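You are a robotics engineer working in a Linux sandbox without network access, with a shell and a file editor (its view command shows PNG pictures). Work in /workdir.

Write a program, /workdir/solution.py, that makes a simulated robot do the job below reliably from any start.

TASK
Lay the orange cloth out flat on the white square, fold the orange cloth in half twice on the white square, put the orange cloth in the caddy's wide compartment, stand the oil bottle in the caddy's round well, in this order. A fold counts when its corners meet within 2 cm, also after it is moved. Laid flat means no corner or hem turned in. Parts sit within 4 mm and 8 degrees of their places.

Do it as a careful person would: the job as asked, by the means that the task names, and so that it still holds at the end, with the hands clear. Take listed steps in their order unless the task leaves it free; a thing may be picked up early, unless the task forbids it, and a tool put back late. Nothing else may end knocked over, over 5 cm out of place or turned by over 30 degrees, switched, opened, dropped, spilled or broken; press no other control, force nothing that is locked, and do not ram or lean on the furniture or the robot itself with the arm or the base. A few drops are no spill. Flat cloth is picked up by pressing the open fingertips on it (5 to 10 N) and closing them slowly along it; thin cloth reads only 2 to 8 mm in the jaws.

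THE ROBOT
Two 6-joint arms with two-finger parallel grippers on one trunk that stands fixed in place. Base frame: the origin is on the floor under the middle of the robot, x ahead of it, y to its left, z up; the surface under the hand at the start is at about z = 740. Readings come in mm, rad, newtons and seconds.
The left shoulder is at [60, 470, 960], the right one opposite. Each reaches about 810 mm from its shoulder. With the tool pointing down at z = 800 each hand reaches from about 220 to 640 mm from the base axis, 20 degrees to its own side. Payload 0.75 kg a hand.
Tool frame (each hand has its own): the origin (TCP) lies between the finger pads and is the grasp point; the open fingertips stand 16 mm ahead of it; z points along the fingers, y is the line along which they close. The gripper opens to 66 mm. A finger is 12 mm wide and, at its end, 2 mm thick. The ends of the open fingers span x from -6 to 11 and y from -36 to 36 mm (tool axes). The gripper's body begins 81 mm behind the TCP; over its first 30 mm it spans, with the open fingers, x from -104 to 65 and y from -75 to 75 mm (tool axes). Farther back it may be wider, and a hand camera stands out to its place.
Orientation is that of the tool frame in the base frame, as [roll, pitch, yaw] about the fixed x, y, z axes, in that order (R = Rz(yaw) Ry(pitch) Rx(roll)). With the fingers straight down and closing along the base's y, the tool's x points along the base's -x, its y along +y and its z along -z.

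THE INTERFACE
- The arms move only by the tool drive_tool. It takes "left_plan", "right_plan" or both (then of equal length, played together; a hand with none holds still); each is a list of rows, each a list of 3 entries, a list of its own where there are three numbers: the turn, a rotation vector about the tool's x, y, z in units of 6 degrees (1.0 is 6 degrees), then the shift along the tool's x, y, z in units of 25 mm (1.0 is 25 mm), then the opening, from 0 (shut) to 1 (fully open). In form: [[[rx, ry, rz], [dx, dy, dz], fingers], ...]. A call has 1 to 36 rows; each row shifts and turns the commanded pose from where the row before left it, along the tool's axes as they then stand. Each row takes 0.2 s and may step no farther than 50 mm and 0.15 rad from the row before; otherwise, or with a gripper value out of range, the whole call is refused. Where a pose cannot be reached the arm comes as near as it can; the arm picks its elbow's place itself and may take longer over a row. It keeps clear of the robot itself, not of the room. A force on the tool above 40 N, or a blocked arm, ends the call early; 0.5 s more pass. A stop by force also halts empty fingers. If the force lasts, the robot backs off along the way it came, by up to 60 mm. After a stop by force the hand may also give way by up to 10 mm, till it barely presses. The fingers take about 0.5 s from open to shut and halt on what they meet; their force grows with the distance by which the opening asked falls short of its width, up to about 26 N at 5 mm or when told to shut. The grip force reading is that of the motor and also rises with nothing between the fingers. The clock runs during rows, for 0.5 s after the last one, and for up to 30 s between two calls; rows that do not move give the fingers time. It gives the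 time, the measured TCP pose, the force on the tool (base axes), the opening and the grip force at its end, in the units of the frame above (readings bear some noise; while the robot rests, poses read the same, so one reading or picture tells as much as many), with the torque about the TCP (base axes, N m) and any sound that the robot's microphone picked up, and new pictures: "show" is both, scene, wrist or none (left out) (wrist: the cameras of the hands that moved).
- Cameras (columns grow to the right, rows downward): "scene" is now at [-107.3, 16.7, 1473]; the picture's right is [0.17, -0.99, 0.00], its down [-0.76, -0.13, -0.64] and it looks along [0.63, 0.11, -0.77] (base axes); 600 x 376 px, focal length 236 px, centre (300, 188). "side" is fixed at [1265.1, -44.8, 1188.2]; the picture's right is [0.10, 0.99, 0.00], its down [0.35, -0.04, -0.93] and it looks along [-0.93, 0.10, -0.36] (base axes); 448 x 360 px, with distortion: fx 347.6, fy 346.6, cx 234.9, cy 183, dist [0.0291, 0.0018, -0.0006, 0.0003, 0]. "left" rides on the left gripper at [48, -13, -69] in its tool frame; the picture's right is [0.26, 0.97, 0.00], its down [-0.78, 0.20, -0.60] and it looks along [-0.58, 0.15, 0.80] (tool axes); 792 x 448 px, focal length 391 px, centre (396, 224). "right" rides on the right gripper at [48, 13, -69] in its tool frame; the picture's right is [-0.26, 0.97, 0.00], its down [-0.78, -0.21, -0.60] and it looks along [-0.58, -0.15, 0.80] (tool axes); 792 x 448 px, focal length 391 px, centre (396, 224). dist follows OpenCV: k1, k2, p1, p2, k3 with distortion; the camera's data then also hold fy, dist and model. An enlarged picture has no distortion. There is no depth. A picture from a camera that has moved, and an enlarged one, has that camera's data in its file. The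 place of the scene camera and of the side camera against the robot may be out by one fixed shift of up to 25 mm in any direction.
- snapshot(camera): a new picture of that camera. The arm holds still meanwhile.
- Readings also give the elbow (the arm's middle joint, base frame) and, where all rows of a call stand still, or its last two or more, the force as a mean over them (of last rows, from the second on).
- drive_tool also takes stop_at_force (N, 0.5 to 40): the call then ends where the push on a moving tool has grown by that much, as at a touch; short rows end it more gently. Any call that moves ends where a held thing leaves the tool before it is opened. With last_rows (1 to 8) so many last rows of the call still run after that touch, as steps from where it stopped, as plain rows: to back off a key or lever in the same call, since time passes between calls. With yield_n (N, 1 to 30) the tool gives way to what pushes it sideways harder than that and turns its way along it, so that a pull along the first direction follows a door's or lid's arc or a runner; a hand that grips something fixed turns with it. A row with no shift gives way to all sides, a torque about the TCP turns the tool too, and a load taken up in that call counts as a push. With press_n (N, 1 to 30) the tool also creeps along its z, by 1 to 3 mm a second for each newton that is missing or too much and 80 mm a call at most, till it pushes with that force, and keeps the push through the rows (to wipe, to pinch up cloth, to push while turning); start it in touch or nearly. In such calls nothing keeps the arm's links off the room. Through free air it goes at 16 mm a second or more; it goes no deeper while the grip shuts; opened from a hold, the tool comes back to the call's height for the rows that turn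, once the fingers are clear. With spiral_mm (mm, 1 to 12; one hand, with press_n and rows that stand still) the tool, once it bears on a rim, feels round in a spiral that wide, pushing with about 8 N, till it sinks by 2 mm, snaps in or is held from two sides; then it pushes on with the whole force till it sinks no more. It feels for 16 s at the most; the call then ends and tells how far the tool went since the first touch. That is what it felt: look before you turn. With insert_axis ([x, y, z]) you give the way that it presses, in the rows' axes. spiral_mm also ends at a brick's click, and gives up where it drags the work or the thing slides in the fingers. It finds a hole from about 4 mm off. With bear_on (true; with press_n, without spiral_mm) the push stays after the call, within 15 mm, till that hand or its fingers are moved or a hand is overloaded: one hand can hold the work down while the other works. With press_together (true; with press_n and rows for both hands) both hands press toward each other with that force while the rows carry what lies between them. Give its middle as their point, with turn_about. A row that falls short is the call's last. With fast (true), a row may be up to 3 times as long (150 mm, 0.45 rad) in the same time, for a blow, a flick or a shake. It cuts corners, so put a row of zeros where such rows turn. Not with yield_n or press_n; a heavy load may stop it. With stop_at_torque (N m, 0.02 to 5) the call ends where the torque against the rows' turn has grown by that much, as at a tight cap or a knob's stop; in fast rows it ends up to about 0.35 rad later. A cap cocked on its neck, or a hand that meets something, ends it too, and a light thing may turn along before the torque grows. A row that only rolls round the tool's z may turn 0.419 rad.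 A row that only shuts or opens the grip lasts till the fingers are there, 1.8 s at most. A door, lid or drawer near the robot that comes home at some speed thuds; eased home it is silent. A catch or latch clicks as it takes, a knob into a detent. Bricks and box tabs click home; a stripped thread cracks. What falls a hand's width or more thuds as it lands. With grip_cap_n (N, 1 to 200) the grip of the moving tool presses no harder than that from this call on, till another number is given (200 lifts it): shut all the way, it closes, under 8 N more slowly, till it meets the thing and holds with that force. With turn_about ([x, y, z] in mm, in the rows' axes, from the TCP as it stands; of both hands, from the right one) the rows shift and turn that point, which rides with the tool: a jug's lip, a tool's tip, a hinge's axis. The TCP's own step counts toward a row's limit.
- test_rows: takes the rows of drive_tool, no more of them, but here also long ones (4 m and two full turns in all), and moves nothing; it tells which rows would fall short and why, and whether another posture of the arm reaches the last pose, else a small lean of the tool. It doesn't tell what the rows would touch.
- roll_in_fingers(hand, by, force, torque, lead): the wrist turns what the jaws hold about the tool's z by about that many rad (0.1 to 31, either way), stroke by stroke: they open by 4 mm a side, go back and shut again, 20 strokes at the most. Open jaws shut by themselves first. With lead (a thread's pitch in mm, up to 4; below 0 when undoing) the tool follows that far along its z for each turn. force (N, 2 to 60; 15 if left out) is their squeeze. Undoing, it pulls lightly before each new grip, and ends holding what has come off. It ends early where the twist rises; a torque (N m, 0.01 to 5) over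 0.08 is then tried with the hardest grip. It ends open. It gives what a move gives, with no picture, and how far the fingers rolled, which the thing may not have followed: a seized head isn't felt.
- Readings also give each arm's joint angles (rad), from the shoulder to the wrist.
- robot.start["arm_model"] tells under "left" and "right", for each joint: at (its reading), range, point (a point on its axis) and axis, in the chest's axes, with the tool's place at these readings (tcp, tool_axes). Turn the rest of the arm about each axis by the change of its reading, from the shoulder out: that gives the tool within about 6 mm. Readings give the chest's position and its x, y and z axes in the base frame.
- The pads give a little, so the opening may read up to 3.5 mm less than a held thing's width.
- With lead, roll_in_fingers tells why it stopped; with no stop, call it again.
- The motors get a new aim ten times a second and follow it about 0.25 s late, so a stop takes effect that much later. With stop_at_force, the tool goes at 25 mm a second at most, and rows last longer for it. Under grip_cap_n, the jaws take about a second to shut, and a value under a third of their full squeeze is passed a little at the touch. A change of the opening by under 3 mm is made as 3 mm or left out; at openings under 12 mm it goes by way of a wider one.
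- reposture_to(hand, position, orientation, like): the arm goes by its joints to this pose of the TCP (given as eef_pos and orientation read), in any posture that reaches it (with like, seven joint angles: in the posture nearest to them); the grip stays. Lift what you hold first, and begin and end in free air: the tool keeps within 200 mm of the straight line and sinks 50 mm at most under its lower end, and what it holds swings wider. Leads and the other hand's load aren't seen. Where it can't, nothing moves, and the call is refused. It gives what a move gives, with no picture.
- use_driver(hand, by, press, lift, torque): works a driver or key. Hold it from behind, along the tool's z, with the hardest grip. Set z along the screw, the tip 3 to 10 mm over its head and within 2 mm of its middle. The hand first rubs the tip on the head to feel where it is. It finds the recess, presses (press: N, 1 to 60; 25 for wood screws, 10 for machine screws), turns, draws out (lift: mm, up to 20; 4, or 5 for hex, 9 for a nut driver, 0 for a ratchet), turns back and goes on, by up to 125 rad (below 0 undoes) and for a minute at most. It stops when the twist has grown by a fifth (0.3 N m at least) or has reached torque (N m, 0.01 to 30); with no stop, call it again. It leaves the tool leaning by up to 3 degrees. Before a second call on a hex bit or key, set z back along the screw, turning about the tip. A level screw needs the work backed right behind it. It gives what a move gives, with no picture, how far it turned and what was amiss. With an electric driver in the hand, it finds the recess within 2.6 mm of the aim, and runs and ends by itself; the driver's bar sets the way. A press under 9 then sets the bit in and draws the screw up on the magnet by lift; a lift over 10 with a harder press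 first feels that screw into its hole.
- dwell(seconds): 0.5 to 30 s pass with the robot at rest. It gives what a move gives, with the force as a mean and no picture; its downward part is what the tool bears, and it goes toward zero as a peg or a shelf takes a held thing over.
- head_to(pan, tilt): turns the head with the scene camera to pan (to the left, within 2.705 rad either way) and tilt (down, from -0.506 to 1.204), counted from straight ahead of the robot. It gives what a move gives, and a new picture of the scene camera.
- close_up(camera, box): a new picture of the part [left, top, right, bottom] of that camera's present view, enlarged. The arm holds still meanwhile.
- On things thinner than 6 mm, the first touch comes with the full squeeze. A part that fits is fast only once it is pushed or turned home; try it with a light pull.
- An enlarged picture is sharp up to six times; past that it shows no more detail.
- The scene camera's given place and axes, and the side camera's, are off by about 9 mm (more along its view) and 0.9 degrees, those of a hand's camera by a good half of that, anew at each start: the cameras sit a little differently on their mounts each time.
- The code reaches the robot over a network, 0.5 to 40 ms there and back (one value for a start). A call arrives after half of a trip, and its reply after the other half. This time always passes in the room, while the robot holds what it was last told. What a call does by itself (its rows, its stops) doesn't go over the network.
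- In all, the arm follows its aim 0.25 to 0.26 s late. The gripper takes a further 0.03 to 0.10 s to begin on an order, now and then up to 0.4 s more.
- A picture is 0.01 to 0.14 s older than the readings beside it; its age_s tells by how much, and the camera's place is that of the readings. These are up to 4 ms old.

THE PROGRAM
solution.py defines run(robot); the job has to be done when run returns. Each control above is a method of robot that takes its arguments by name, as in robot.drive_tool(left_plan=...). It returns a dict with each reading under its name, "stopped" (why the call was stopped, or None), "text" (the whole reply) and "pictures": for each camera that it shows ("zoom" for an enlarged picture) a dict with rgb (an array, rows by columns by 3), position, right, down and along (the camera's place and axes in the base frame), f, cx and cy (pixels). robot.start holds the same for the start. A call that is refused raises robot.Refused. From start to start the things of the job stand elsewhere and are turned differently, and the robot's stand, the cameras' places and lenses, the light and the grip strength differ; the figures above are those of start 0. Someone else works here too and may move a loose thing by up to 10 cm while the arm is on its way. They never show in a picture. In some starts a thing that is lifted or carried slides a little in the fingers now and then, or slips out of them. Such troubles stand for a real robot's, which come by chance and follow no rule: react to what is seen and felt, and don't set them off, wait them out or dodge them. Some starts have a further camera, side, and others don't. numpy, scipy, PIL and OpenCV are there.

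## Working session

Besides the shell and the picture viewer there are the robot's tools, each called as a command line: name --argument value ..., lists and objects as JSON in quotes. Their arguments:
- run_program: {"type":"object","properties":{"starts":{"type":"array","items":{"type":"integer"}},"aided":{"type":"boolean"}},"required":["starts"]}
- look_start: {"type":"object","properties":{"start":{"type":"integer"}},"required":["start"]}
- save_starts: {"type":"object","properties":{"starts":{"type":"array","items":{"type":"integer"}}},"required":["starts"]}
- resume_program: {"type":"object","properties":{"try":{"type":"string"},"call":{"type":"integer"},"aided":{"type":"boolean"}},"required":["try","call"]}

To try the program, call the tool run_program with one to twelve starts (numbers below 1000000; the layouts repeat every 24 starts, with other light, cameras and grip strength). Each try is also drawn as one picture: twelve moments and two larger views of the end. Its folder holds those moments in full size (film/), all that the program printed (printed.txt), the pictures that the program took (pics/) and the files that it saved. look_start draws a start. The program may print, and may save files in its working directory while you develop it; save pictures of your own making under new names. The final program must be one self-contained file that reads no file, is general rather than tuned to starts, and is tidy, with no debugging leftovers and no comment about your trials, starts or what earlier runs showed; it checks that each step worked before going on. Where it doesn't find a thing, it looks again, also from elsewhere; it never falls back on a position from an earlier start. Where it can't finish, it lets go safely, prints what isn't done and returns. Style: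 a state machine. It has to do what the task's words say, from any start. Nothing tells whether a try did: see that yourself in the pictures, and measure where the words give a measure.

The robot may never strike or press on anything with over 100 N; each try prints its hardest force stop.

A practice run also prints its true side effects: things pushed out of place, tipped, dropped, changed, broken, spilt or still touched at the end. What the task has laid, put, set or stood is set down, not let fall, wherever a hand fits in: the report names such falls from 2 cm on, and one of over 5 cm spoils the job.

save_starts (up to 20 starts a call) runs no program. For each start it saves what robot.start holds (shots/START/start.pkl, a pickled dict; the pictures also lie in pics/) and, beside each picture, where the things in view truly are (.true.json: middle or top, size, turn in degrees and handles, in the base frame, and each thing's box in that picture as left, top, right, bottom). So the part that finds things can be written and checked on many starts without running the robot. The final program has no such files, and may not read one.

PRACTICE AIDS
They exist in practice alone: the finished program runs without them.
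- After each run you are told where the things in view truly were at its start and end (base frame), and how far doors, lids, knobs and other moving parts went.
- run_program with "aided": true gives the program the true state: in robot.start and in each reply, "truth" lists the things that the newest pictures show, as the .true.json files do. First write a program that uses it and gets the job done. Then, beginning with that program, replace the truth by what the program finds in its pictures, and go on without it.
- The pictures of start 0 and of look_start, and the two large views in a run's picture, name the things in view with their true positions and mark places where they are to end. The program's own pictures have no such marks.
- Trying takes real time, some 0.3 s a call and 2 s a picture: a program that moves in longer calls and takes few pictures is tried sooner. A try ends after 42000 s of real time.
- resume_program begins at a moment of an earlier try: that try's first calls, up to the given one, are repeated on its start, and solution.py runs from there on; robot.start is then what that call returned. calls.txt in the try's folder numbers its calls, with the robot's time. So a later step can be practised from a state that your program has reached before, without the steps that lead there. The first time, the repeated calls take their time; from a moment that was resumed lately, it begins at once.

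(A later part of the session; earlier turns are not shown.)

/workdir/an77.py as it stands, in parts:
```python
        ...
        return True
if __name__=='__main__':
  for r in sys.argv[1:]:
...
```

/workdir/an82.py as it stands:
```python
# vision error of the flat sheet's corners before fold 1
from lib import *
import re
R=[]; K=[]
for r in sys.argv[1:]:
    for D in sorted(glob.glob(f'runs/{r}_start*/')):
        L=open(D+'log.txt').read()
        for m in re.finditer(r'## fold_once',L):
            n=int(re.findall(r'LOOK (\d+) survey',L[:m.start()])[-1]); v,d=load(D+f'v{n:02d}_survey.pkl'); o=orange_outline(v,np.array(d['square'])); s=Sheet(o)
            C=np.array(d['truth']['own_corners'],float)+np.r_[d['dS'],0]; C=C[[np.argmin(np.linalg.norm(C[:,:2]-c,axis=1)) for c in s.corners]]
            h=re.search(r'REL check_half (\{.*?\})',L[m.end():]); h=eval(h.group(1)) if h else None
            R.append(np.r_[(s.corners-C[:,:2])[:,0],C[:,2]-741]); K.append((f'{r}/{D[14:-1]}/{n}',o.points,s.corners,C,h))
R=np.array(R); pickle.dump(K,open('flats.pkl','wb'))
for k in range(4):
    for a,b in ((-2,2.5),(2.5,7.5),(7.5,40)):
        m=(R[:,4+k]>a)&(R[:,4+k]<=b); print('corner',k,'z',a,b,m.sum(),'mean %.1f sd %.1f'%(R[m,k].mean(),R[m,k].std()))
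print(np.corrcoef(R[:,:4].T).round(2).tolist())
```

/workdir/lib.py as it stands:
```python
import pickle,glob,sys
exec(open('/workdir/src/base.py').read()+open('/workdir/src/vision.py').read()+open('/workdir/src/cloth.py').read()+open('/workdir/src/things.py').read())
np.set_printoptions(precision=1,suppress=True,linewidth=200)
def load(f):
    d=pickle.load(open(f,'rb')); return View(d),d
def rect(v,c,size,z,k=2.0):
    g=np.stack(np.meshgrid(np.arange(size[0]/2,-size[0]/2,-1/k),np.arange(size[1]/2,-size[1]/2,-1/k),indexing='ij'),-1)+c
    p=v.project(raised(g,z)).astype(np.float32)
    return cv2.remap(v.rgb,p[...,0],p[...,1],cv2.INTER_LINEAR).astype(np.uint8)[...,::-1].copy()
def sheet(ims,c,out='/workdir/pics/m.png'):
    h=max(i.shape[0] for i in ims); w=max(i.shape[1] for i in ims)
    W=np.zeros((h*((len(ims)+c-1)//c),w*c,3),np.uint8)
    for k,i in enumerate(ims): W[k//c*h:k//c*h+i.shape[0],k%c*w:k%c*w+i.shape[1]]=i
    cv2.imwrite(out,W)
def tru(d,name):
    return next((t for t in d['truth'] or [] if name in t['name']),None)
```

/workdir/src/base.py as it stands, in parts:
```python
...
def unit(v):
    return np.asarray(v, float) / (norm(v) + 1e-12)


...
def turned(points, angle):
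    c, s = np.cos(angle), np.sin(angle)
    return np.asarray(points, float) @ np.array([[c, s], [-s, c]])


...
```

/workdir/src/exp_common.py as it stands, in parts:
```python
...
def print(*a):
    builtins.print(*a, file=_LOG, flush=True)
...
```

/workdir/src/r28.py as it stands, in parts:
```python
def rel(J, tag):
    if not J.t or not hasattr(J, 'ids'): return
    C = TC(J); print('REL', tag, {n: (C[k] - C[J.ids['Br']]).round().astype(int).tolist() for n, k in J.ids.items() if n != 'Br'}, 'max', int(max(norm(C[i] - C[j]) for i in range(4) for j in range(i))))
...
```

```bash
cd /workdir; grep -n "def corner_near" -A22 src/cloth.py; python3 - <<'E'
from lib import *
K=pickle.load(open('flats.pkl','rb')); ims=[]
for name,pts,cs,C,h in K:
    r,k,n=name.split('/')
    for j in range(4):
        e=cs[j,0]-C[j,0]
        if abs(e)>4.5 and len(ims)<48:
            v,d=load(f'runs/{r}_start{k}/v{int(n):02d}_survey.pkl'); c=cs[j]+.12*(cs.mean(0)-cs[j]); im=rect(v,c,(100,100),741,2.2); U=lambda p:(int((50-(p[1]-c[1]))*2.2),int((50-(p[0]-c[0]))*2.2))
            cv2.circle(im,U(C[j]),2,(0,0,255),-1); cv2.circle(im,U(cs[j]),2,(255,0,0),-1); cv2.putText(im,'%s z%d e%.0f'%(name,C[j,2]-741,e),(2,112),0,.42,(0,0,0),1); ims.append(im)
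sheet(ims,8)
E
```

```text
68:    def corner_near(self, place):
69-        """Where the edges beside a corner would meet if nothing were turned in."""
70-        index = int(np.argmin(np.linalg.norm(self.points - place, axis=1)))
71-        corner = crossing(*(fitted_line(self.points[(index + way * np.arange(15, 45)) % len(self.points)]) for way in (1, -1)))
72-        return corner if corner is not None and norm(corner - place) < 25 else place
73-
74-    def cut_at(self, corner, inward):
75-        """How deep a corner is cut off: by the gap to where it should be, and by how blunt it is."""
76-        near = self.points[np.linalg.norm(self.points - corner, axis=1) < 90] - corner
77-        if len(near) < 5:
78-            return 90.0, 90.0
79-        along, across = near @ inward, cross2(inward, near)
80-        return along.min(), np.ptp(across[along < along.min() + 7]) / 2 - 6
81-
82-    def farthest(self, scores):
83-        """The tip at the point with the highest score, or a blunt stand-in for one."""
84-        place = self.points[np.argmax(scores)]
85-        near = [tip for tip in self.tips if norm(tip.place - place) < 14]
86-        return max(near, key=lambda tip: tip.cornerness) if near else Tip(place, unit(self.middle - place))
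87-
88-
89-class Sheet:
90-    """An outline taken as four-sided. Corners run near right, far right, far left, near left."""
```

View /workdir/pics/m.png

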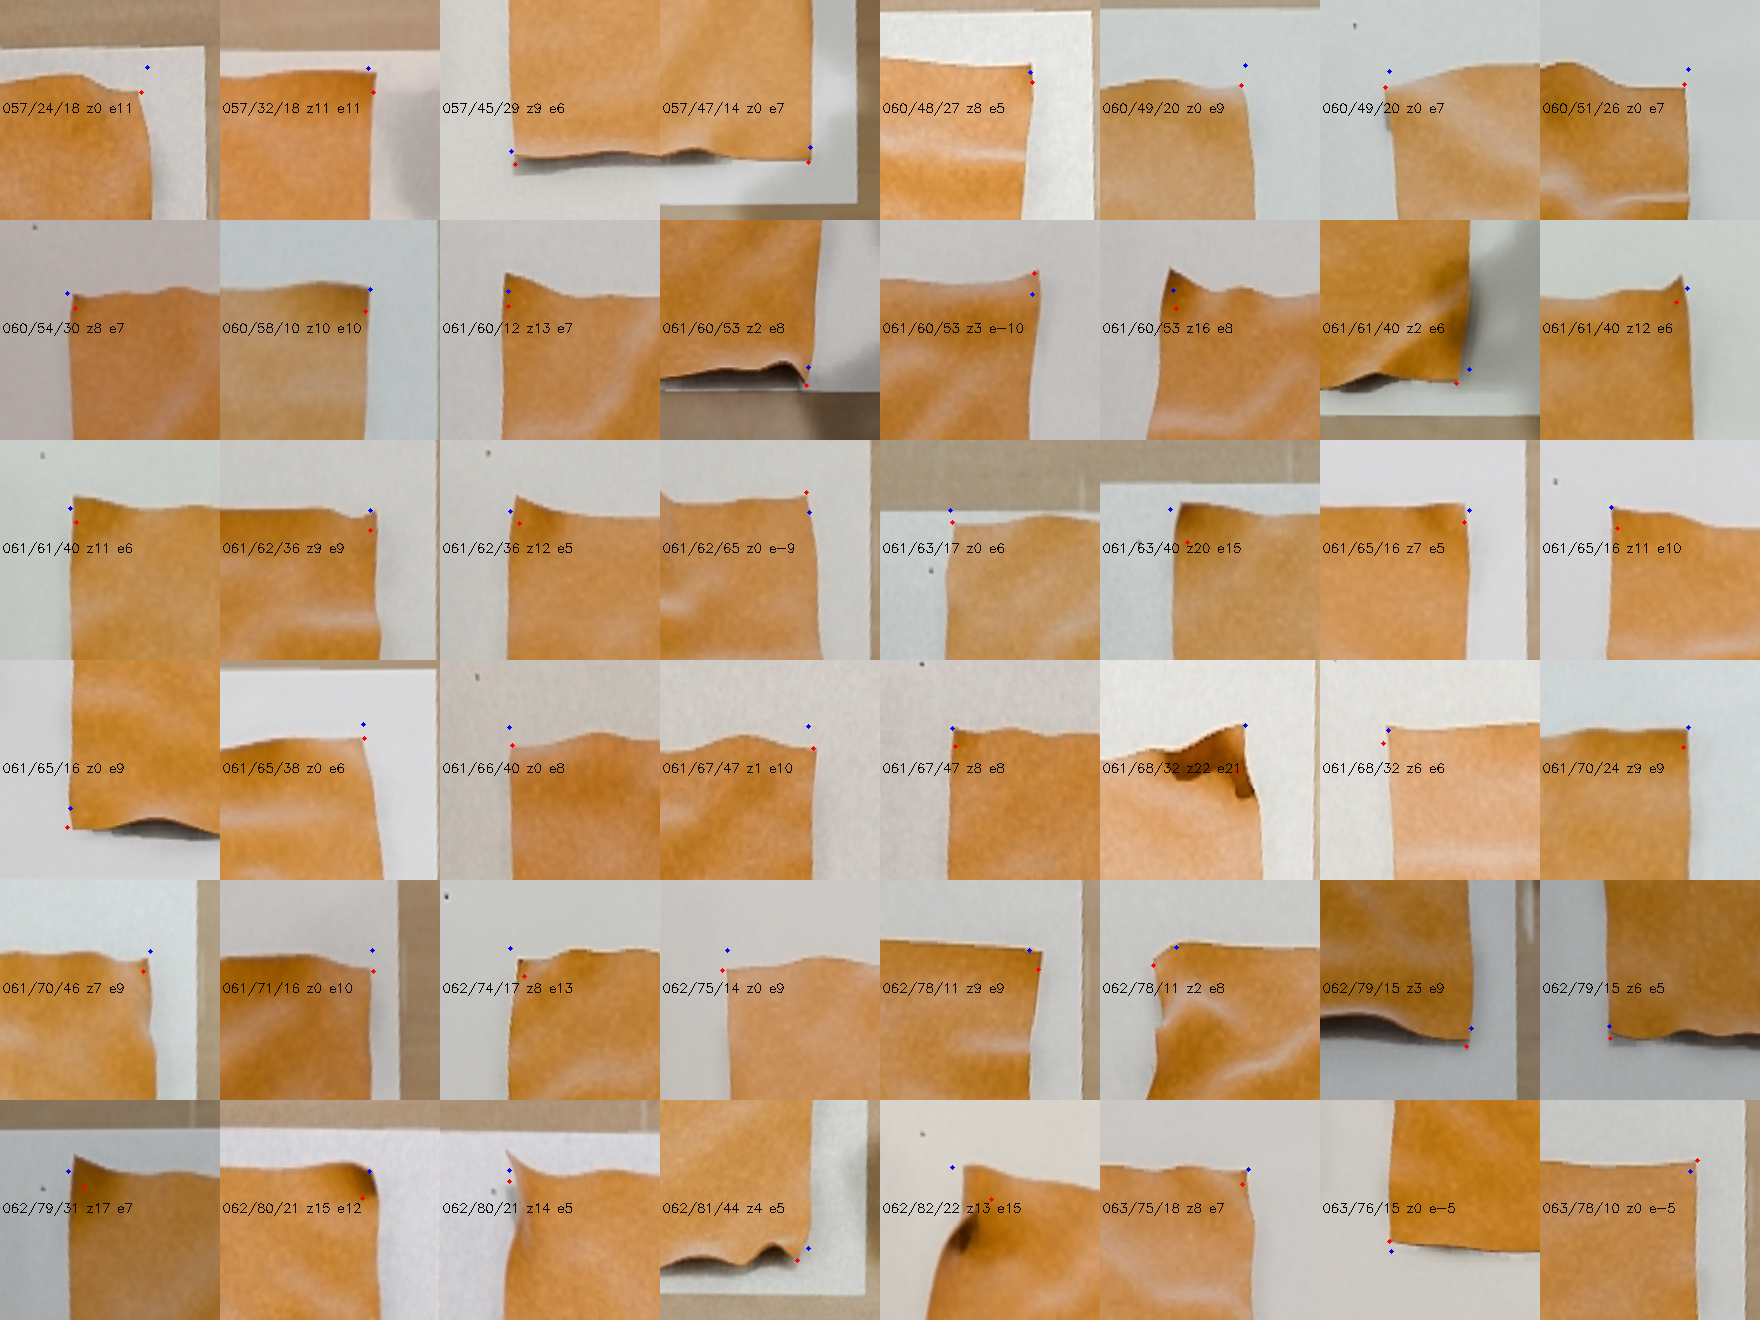

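```bash
cd /workdir; python3 an82.py 044 045 050 056 057 060 061 062 063 > /dev/null; cat > an83.py <<'E'
from lib import *
K=pickle.load(open('flats.pkl','rb'))
def ends(pts,cs,a,b,pc):
    out=[]
    for k,other,side in ((0,3,1),(1,2,0),(2,1,3),(3,0,2)):
        hem=unit(cs[other]-cs[k]); ahead=turned(hem,np.pi/2); ahead*=np.sign(ahead[0]); rel=pts-cs[k]; u,w=rel@hem,rel@ahead
        m=(u>a)&(u<b)&(abs(w)<25); out.append(cs[k]+np.percentile(w[m],pc)*ahead)
    return np.array(out)
def report(name,f):
    E=[];Z=[]
    for n,pts,cs,C,h in K:
        c=f(pts,cs); z=C[:,2]-741; T=C[:,0]+np.array([-1,1,1,-1])*np.minimum(z,14)**2/56; E.append(c[:,0]-T); Z.append(z)
    E=np.array(E);Z=np.array(Z); rs=lambda e:'%4.1f/%.1f'%(np.median(e),e.std())
    mid=np.r_[(E[:,0]+E[:,1])/2,(E[:,2]+E[:,3])/2]; zz=np.r_[Z[:,:2].max(1),Z[:,2:].max(1)]
    N,F=E[:,[0,3]],E[:,[1,2]]; ZN,ZF=Z[:,[0,3]],Z[:,[1,2]]
    print('%-14s near flat %s up %s far flat %s up %s mid flat %s all %s  out %.2f'%(name,rs(N[ZN<3]),rs(N[ZN>=3]),rs(F[ZF<3]),rs(F[(ZF>=3)&(ZF<14)]),rs(mid[zz<5]),rs(mid[zz<14]),(abs(mid[zz<14]-np.median(mid))>2.5).mean()))
if __name__=='__main__':
  report('old',lambda p,c:c)
  for a,b in ((5,25),(5,45),(5,70),(5,110),(12,70)):
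    for pc in (3,15,35): report(str((a,b,pc)),lambda p,c:ends(p,c,a,b,pc))
E
python3 an83.py
```

```text
old            near flat  0.4/2.7 up  1.4/2.6 far flat -0.4/5.8 up  0.9/4.5 mid flat  0.3/3.0 all  0.7/2.7  out 0.32
(5, 25, 3)     near flat -0.4/1.7 up  0.6/1.8 far flat -1.2/3.1 up -0.0/3.4 mid flat -0.8/1.8 all -0.3/1.8  out 0.13
(5, 25, 15)    near flat -0.1/1.7 up  0.9/1.9 far flat -0.8/3.2 up  0.4/3.3 mid flat -0.4/1.9 all  0.0/1.9  out 0.15
(5, 25, 35)    near flat  0.1/1.8 up  1.2/2.1 far flat -0.4/3.4 up  1.3/3.4 mid flat  0.1/2.1 all  0.6/2.0  out 0.17
(5, 45, 3)     near flat -0.9/1.8 up -0.2/1.8 far flat -1.8/3.3 up -1.2/3.5 mid flat -1.5/1.8 all -1.1/1.8  out 0.14
(5, 45, 15)    near flat -0.7/1.9 up -0.0/1.8 far flat -1.3/3.4 up -0.5/3.5 mid flat -1.1/1.9 all -0.8/1.9  out 0.15
(5, 45, 35)    near flat -0.3/1.9 up  0.5/1.9 far flat -0.6/3.7 up  0.1/3.6 mid flat -0.5/2.2 all -0.1/2.0  out 0.16
(5, 70, 3)     near flat -1.1/1.9 up -0.5/2.0 far flat -2.3/3.5 up -1.6/3.5 mid flat -1.9/1.9 all -1.5/1.9  out 0.17
(5, 70, 15)    near flat -0.8/1.9 up -0.3/1.9 far flat -1.7/3.8 up -1.1/3.6 mid flat -1.5/2.1 all -1.1/2.0  out 0.18
(5, 70, 35)    near flat -0.4/2.0 up  0.3/2.0 far flat -1.1/4.4 up -0.2/3.7 mid flat -0.9/2.4 all -0.5/2.2  out 0.22
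(5, 110, 3)    near flat -1.5/2.1 up -0.9/2.2 far flat -2.5/3.5 up -1.8/3.5 mid flat -2.1/2.0 all -1.9/2.0  out 0.19
(5, 110, 15)   near flat -1.2/2.2 up -0.6/2.2 far flat -2.0/4.1 up -1.3/3.8 mid flat -1.7/2.4 all -1.5/2.2  out 0.20
(5, 110, 35)   near flat -0.7/2.2 up -0.1/2.2 far flat -1.1/5.1 up -0.6/3.8 mid flat -1.1/2.8 all -0.7/2.4  out 0.22
(12, 70, 3)    near flat -1.0/2.0 up -0.5/2.0 far flat -2.2/3.8 up -1.4/3.7 mid flat -1.8/2.2 all -1.4/2.1  out 0.19
(12, 70, 15)   near flat -0.8/2.0 up -0.3/2.0 far flat -1.6/4.1 up -1.2/3.8 mid flat -1.5/2.4 all -1.0/2.2  out 0.22
(12, 70, 35)   near flat -0.4/2.1 up  0.2/2.1 far flat -1.1/4.6 up -0.4/3.7 mid flat -0.8/2.6 all -0.4/2.3  out 0.22
```

```bash
cd /workdir && ls && ls src old && wc -l src/*.py | tail -50 && cat final.sh build.sh
```

```text
__pycache__
an1.py
an10.py
an11.py
an12.py
an13.py
an14.py
an15.py
an16.py
an17.py
an2.py
an28.py
an29.py
an3.py
an30.py
an31.py
an32.py
an33.py
an34.py
an35.py
an36.py
an37.py
an38.py
an39.py
an4.py
an40.py
an41.py
an42.py
an43.py
an44.py
an45.py
an46.py
an47.py
an48.py
an49.py
an5.py
an50.py
an51.py
an52.py
an53.py
an54.py
an55.py
an56.py
an57.py
an58.py
an59.py
an6.py
an60.py
an61.py
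an62.py
an63.py
an64.py
an65.py
an66.py
an67.py
an68.py
an69.py
an7.py
an70.py
an71.py
an72.py
an73.py
an74.py
an75.py
an76.py
an77.py
an78.py
an79.py
an8.py
an80.py
an81.py
an82.py
an83.py
an9.py
build.sh
cm.py
ed.py
final.sh
flats.pkl
fm.sh
fv.sh
lib.py
mk.sh
mont.py
ms.sh
old
pics
pv.sh
pz.py
quarters.pkl
runs
seq.sh
shots
sl.sh
solution.py
src
start0
sur
t1.py
t2.py
tips.pkl
v.sh
vz.py
xv.sh
zq.py
zs.sh
zz.py
old:
job_ctx3.py
src_ctx3
v10
v11
v12
v12b
v13
v14
v2
v3
v4
v5
v6
v6b
v7
v8
v9

src:
base.py
cloth.py
e1.py
e2.py
e3.py
e4.py
exp_common.py
grip.py
handling.py
job_bottle.py
job_flat.py
job_fold.py
job_look.py
main.py
r10.py
r11.py
r12.py
r13.py
r14.py
r15.py
r16.py
r17.py
r18.py
r19.py
r20.py
r21.py
r22.py
r23.py
r24.py
r25.py
r26.py
r27.py
r28.py
r29.py
r3.py
r30.py
r31.py
r32.py
r33.py
r34.py
r35.py
r36.py
r37.py
r38.py
r39.py
r4.py
r40.py
r41.py
r42.py
r43.py
r44.py
r5.py
r6.py
r7.py
r8.py
r9.py
stack.py
things.py
vision.py
x1.py
x2.py
x3.py
x4.py
x5.py
    33 src/r11.py
    22 src/r12.py
    19 src/r13.py
    33 src/r14.py
    11 src/r15.py
     7 src/r16.py
     2 src/r17.py
    21 src/r18.py
     2 src/r19.py
     2 src/r20.py
     7 src/r21.py
     6 src/r22.py
    14 src/r23.py
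    13 src/r24.py
    20 src/r25.py
    41 src/r26.py
    14 src/r27.py
    21 src/r28.py
     5 src/r29.py
    63 src/r3.py
    15 src/r30.py
     8 src/r31.py
     6 src/r32.py
     6 src/r33.py
    10 src/r34.py
    26 src/r35.py
    25 src/r36.py
    10 src/r37.py
     8 src/r38.py
     5 src/r39.py
    85 src/r4.py
    15 src/r40.py
    24 src/r41.py
    23 src/r42.py
    36 src/r43.py
    19 src/r44.py
    47 src/r5.py
    31 src/r6.py
    72 src/r7.py
    24 src/r8.py
    18 src/r9.py
    27 src/stack.py
    99 src/things.py
   234 src/vision.py
   141 src/x1.py
    11 src/x2.py
    49 src/x3.py
    57 src/x4.py
    55 src/x5.py
  3471 total
#!/bin/sh
cd /workdir; cat src/base.py src/vision.py src/cloth.py src/things.py src/handling.py src/grip.py src/job_look.py src/job_flat.py src/job_fold.py src/job_bottle.py src/main.py > solution.py; python3 -m py_compile solution.py
#!/bin/sh
cd /workdir; cat src/base.py src/vision.py src/cloth.py src/things.py src/handling.py src/grip.py src/job_look.py src/job_flat.py src/job_fold.py src/job_bottle.py src/exp_common.py src/e4.py "$@" > solution.py; python3 -m py_compile solution.py
```

```bash
cd /workdir && cat src/job_fold.py src/job_look.py
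```

```text
    # ------------------------------------------------------------ states that fold the cloth and put it away

    def fold_once(self):
        """Lifted by the middles of its side hems, the cloth hangs in half; it is laid down so, spine first."""
        arms, corners = self.arms, Sheet(self.cloth).corners
        pinches = []
        for hand, near, far in (("left", 3, 2), ("right", 0, 1)):
            along = unit(corners[far] - corners[near])
            middle = (corners[near] + corners[far]) / 2 - 1.5 * along  # a longer near half would swing aside
            pinches.append(Pinch.along_hem(hand, middle, along, self.cloth.middle - middle, 11.0, 40.0, True))
        if not all(map(self.on_table, pinches)):
            return self.take_hem
        if pinches[0].yaw < 0:
            pinches[0].face_about()  # the left hand needs half a turn to the right for the second fold
        if not self.handler.pinch(pinches):
            self.handler.let_go(HANDS)
            return self.survey
        self.inset = self.cloth.depth(arms.pose("left")[0]) + 40.0 * abs(pinches[0].tilt)  # a slanted pleat swings the flap farther
        span = norm(arms.pose("left")[0] - arms.pose("right")[0])
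        room = (SQUARE - np.mean(Sheet(self.cloth).sides[1::2])) / 2 - 8
        end = np.array([max(self.square[0] - 158, 345.0 if self.square[1] > -30 else 0.0),
                        self.square[1] + np.clip(60 - self.square[1], 8 - room, room)])
        if not self.handler.lay(end + [200, 0], end, 132.0, span + 6, ease=4.0):
            self.handler.let_go(HANDS)
            return self.survey
        self.spine_end = arms.pose("right")[0][:2]
        self.handler.let_go(["right"], sweep=(-22.0, 0.0))
        return self.fold_twice

    def fold_twice(self):
        """The left hand, which has kept its hold, folds the strip's left half onto the right one."""
        self.park(["right"])
        sheet = Sheet(self.cloth) if self.see_cloth() else None
        start = self.arms.pose("left")[0][:2]
        along = unit(self.spine_end - start)
        edge = sheet and crossing((start, along), (sheet.corners[0], unit(sheet.corners[1] - sheet.corners[0])))
        if edge is None or norm(edge - self.spine_end) > 35 or not 125 < sheet.sides[0] < 175:
            self.handler.let_go(["left"])
            return self.survey
        stretch = max(norm(edge - SHOULDER["left"][:2]) - 707, 0.0)  # so does the lean that a long reach forces on the hand
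        self.handler.fan(edge + turned([9.0 - self.inset - stretch / 4, -2.0], bearing(along)))
        self.spent["spine"] = 0
        return self.pat_corner

    def pat_corner(self):
        """A finger smooths down the four corners, where a curled one would prop up the others."""
        self.step_aside()
        if self.see_cloth() is None:
            return self.survey
        sheet = Sheet(self.cloth)
        pinch = Pinch("right", sheet.corners[1] - 3.0 * sheet.inward[1], sheet.inward[1], FULL_OPEN)
        if self.on_table(pinch):
            self.handler.smooth([pinch])
            self.park(["right"])
        return self.check_quarter

    def check_quarter(self):
        self.step_aside()
        if self.see_cloth() is None:
            return self.survey
        sides = Sheet(self.cloth).sides
        if sides.min() < 130 or sides.max() > 185:
            return self.survey
        return self.check_corners

    def check_corners(self):
        sheet = Sheet(self.cloth)
        spread = corner_spread(self.look_beside(sheet.corners[1]), sheet.corners[1], sheet.yaw)
        self.done[1] = spread is None or spread < CORNERS_MEET
        return self.take_spine if self.done[1] or self.arms.last["time_s"] > REFOLD_LIMIT else self.shake_out

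    def shake_out(self):
        """A fold that has missed is undone by a pleat of its top corner, to be made anew."""
        self.done = [False] * len(self.STEPS)
        self.spent["lay"] = self.spent["short"] = 0
        if self.see_cloth() is None:
            return self.survey
        sheet = Sheet(self.cloth)
        pinch = Pinch("right", sheet.corners[1] + 24 * sheet.inward[1], sheet.inward[1], 33.0)
        return self.draw_out(pinch) if self.on_table(pinch) else self.take_tip

    def take_spine(self):
        """The left hand takes the middle of the last fold, which faces the caddy and wraps all the layers."""
        if not self.find_caddy():
            return None
        if not self.spend("spine", len(SCOOPS)):
            return self.shake_out
        corners = Sheet(self.cloth).corners
        depth, rise, thinnest, thickest = SCOOPS[self.spent["spine"] - 1]
        self.handler.scoop(corners[2:].mean(0), turned(unit(corners[2] - corners[3]), -np.pi / 2), depth, rise)
        if self.handler.holds("left") and thinnest < self.arms.width("left") < thickest:
            return self.stow_cloth
        self.handler.slip_off(["left"])
        return self.check_quarter

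    def stow_cloth(self):
        """Trailing behind the hand, the folded cloth slides over the caddy's wall and sinks into the compartment.

        The hand rights itself on the way, since a leaning gripper would reach as far as the bottle.
        """
        arms = self.arms
        tip, axes = arms.aim("left")
        arms.move({"left": [(raised(tip[:2] - 30 * unit(axes[:2, 2]), TABLE + 38),)]}, speed=110)
        middle, way = self.well - WELL_TO_COMPARTMENT * heading(self.caddy_yaw), heading(self.caddy_yaw + np.pi / 2)
        path = ((-175, 75, SCOOP_LEAN), (-70, 66, 0.7), (-20, 44, 0.4), (20, 34, 0.1), (55, 34, 0.08))
        self.handler.put_down({"left": [(raised(middle + gone * way, TABLE + height), leant(attitude(self.caddy_yaw), -way, lean))
                                        for gone, height, lean in path]}, 85)
        self.handler.let_go(["left"], floor=CADDY_FLOOR + 6)
        return self.check_stowed

    def check_stowed(self):
        """A quarter that covers the middle of the compartment's floor lies within its walls."""
        self.step_aside()
        if self.see_cloth():
            return self.check_quarter
        if len(covered_floor(self.see_caddy(), self.well, self.caddy_yaw)) < 6:
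            return self.survey
        self.done[2] = True
        return self.take_bottle


# ---------------------------------------------------------------- the job

NEAR, FAR = (3, 0), (2, 1)  # the corners for the left and the right hand
TIME_LIMIT, REFOLD_LIMIT = 2200.0, 1400.0  # seconds
CORNERS_MEET = 26.8
TURNED_IN = 9.5  # a corner that looks cut off by more is folded
CURLED = {3: 4.3, 0: 6.0}  # a near corner that looks cut off by more points up
SCOOPS = ((16, 12, 3.3, 7.5), (19, 10, 3.3, 7.5), (13, 12, 3.3, 7.5), (22, 8, 3.0, 9.0),
          (16, 4, 2.0, 14.0), (22, 0, 2.0, 14.0), (28, 0, 2.0, 14.0))  # depth, rise, thinnest and thickest hold


class Job:
    """A state machine: each state is a method that acts, checks the outcome and gives the next state, or None."""

    STEPS = ("lay the cloth flat on the square", "fold it in half twice", "put it in the caddy", "stand the bottle in the well")
    HEAD_POSES = ((0.0, 0.85), (-0.25, 0.95), (0.25, 0.75))

    def __init__(self, robot):
        self.robot = robot
        self.arms = Arms(robot)
        self.eyes = Eyes(robot, self.arms)
        self.handler = Handler(self.arms)
        self.done = [False] * len(self.STEPS)
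        self.spent = collections.Counter()
        self.random = np.random.default_rng(0)
        self.square, self.view, self.cloth = None, None, None
        self.well, self.caddy_yaw, self.grip = None, 0.0, None
        self.just_held, self.flaps, self.cuts = [], [], None
        self.wear = np.zeros(4)  # how often each corner has been pinched
        self.spine_end, self.inset = None, 0.0

    def run(self):
        state = self.find_square
        while state and (self.arms.last["time_s"] < TIME_LIMIT or self.done[0]):
            try:
                state = state()
            except self.robot.Refused:
                state = self.start_over if self.spend("refusal", 3) else None
        try:
            self.free_hands()
            self.step_aside()
            self.park(["right"])
        except self.robot.Refused:
            print("Not done: take the hands clear")
        for step, done in zip(self.STEPS, self.done):
            if not done:
                print("Not done:", step)

    def spend(self, what, most):
        """Counts an attempt; False once there have been too many."""
        self.spent[what] += 1
        return self.spent[what] <= most

    def free_hands(self):
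        if self.grip:
            self.leave_bottle()
        if self.handler.held:
            self.handler.let_go(list(self.handler.held))

    def start_over(self):
        for hand in HANDS:
            self.arms.take_over(hand)
        self.free_hands()
        return self.find_square if self.square is None else self.take_bottle if self.done[2] else self.survey

    # ------------------------------------------------------------ moving about and looking

    def park(self, hands=HANDS, wide=True):
        """Lifts the hands and takes them to the sides, out of the scene camera's way."""
        paths = {}
        for hand in hands:
            tip, axes = self.arms.aim(hand)
            place = np.array([340.0, 470.0 * SIDE[hand], 1010.0])
            if not wide:
                place = np.array([np.clip(tip[0], 330.0, 520.0), self.square[1] + 250.0 * SIDE[hand], 900.0])
                place[1] = SIDE[hand] * max(SIDE[hand] * place[1], 230.0)
            if norm(tip - place) > 30:
                paths[hand] = [(raised(tip, max(tip[2], 840.0)), axes), (place, attitude(-0.3 * SIDE[hand]), 36.0)]
        if paths:
            self.arms.move(paths, speed=240)
        for hand in hands:
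            if hand in self.arms.unsure or norm(self.arms.miss(hand)) > 14:
                self.arms.take_over(hand)

    def step_aside(self):
        """Takes the left hand out of the view of the caddy and the bottle."""
        tip, axes = self.arms.aim("left")
        place = np.array([290.0, 610.0, 1030.0])
        if norm(tip - place) > 30:
            self.arms.move({"left": [(raised(tip, max(tip[2], 930.0)), axes), (place, attitude(0.5))]}, speed=240)

    def find_square(self):
        """Finds the white square, and from the hands' pictures of it how the arms and cameras truly sit."""
        self.park()
        self.eyes.turn_head(*self.HEAD_POSES[self.spent["square"]])
        middle = rough_square(self.eyes.scene(raised(rectangle(np.array([520.0, 20.0]), (680, 800)), TABLE)))
        if middle is not None:
            scene = self.eyes.scene(raised(rectangle(middle, SQUARE + 130), TABLE))
            self.square = self.eyes.calibrate(middle, scene, self.shots_around(middle))
        if self.square is not None:
            return self.take_tip
        return self.find_square if self.spend("square", len(self.HEAD_POSES) - 1) else None

    def shots_around(self, middle):
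        shots = {hand: [] for hand in HANDS}
        for around, distance, height in ((1.6, 370, 260), (2.4, 270, 330), (1.4, 250, 280), (1.8, 220, 180)):
            paths = {}
            for hand in HANDS:
                tip = raised(middle + distance * heading(SIDE[hand] * around), TABLE + height + 20 * self.spent["square"])
                tip[0] = np.clip(tip[0], 290.0, 560.0)
                toward = middle - tip[:2]
                paths[hand] = [(tip, attitude(bearing(toward), np.arctan2(norm(toward), height) - 0.42), FULL_OPEN)]
            self.arms.move(paths, speed=240)
            self.arms.rest(HANDS, show="wrist")
            for hand in HANDS:
                shots[hand].append(self.eyes.raw_wrist(hand))
        return shots

    def see_cloth(self):
        zone = rectangle(self.square + [0, -170], (680, 820))
        outline = orange_outline(self.eyes.scene(raised(zone, TABLE)), self.square)
        if outline is not None:
            low, high = outline.points.min(0), outline.points.max(0)
            zone = rectangle((low + high) / 2, np.maximum(high - low + 70, (200, 460)))
            self.view = self.eyes.scene(raised(zone, TABLE))
            outline = orange_outline(self.view, self.square) or outline
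        self.cloth = outline
        return outline

    def look_down(self, hand, place, back, z, tilt):
        """A hand's picture from above a place."""
        yaw = radial(hand, place)
        spot, tip = place - back * heading(yaw), self.arms.aim(hand)[0]
        height = max(z, TABLE + BOTTLE_HEIGHT + 45)
        self.arms.move({hand: [(raised(tip, max(tip[2], height)),),
                               (raised(spot, height), attitude(yaw, tilt), FULL_OPEN), (raised(spot, z),)]})
        self.arms.rest([hand], show="wrist")
        return self.eyes.wrist(hand)

    def look_beside(self, place):
        """The right hand's close-up of a place on the table, from low on its right."""
        tip = raised(place - [0, 55], TABLE + 25)
        self.arms.move({"right": [(tip + 85 * UP, attitude(np.pi / 2), FULL_OPEN), (tip,)]})
        self.arms.rest(["right"], show="wrist")
        view = self.eyes.close_up("right", self.eyes.wrist("right"), raised(rectangle(place + [-7, 17], (90, 100)), TABLE))
        self.park(["right"])
        return view

    def caddy_views(self):
        """Pictures of the caddy and the bottle: the scene camera's, and as long as more are wanted, the left hand's."""
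        self.step_aside()
        yield self.see_caddy()
        for offset in ((20, 420), (100, 300), (-60, 560)):
            view = self.look_down("left", self.square + offset, 0.0, TABLE + 300, 0.55)
            self.note_caddy(view)
            yield view
        self.step_aside()

    def see_caddy(self):
        view = self.eyes.scene(raised(rectangle(self.square + [20, 420], (520, 560)), CADDY_TOP))
        self.note_caddy(view)
        return view

    def note_caddy(self, view):
        """Finds the well and the caddy's heading; a well that is hidden keeps its last place."""
        well = find_well(view, self.square + [100, 330], 140)
        if well is not None:
            self.well, self.caddy_yaw = well, caddy_yaw(view, well)

    def find_caddy(self):
        return any(self.well is not None for _ in self.caddy_views())

    def on_table(self, pinch):
        offset = pinch.middle - self.square
        return bool(pinch.stance) and offset[0] > 14 - TABLE_FRONT and offset[1] > 14 - TABLE_RIGHT
```

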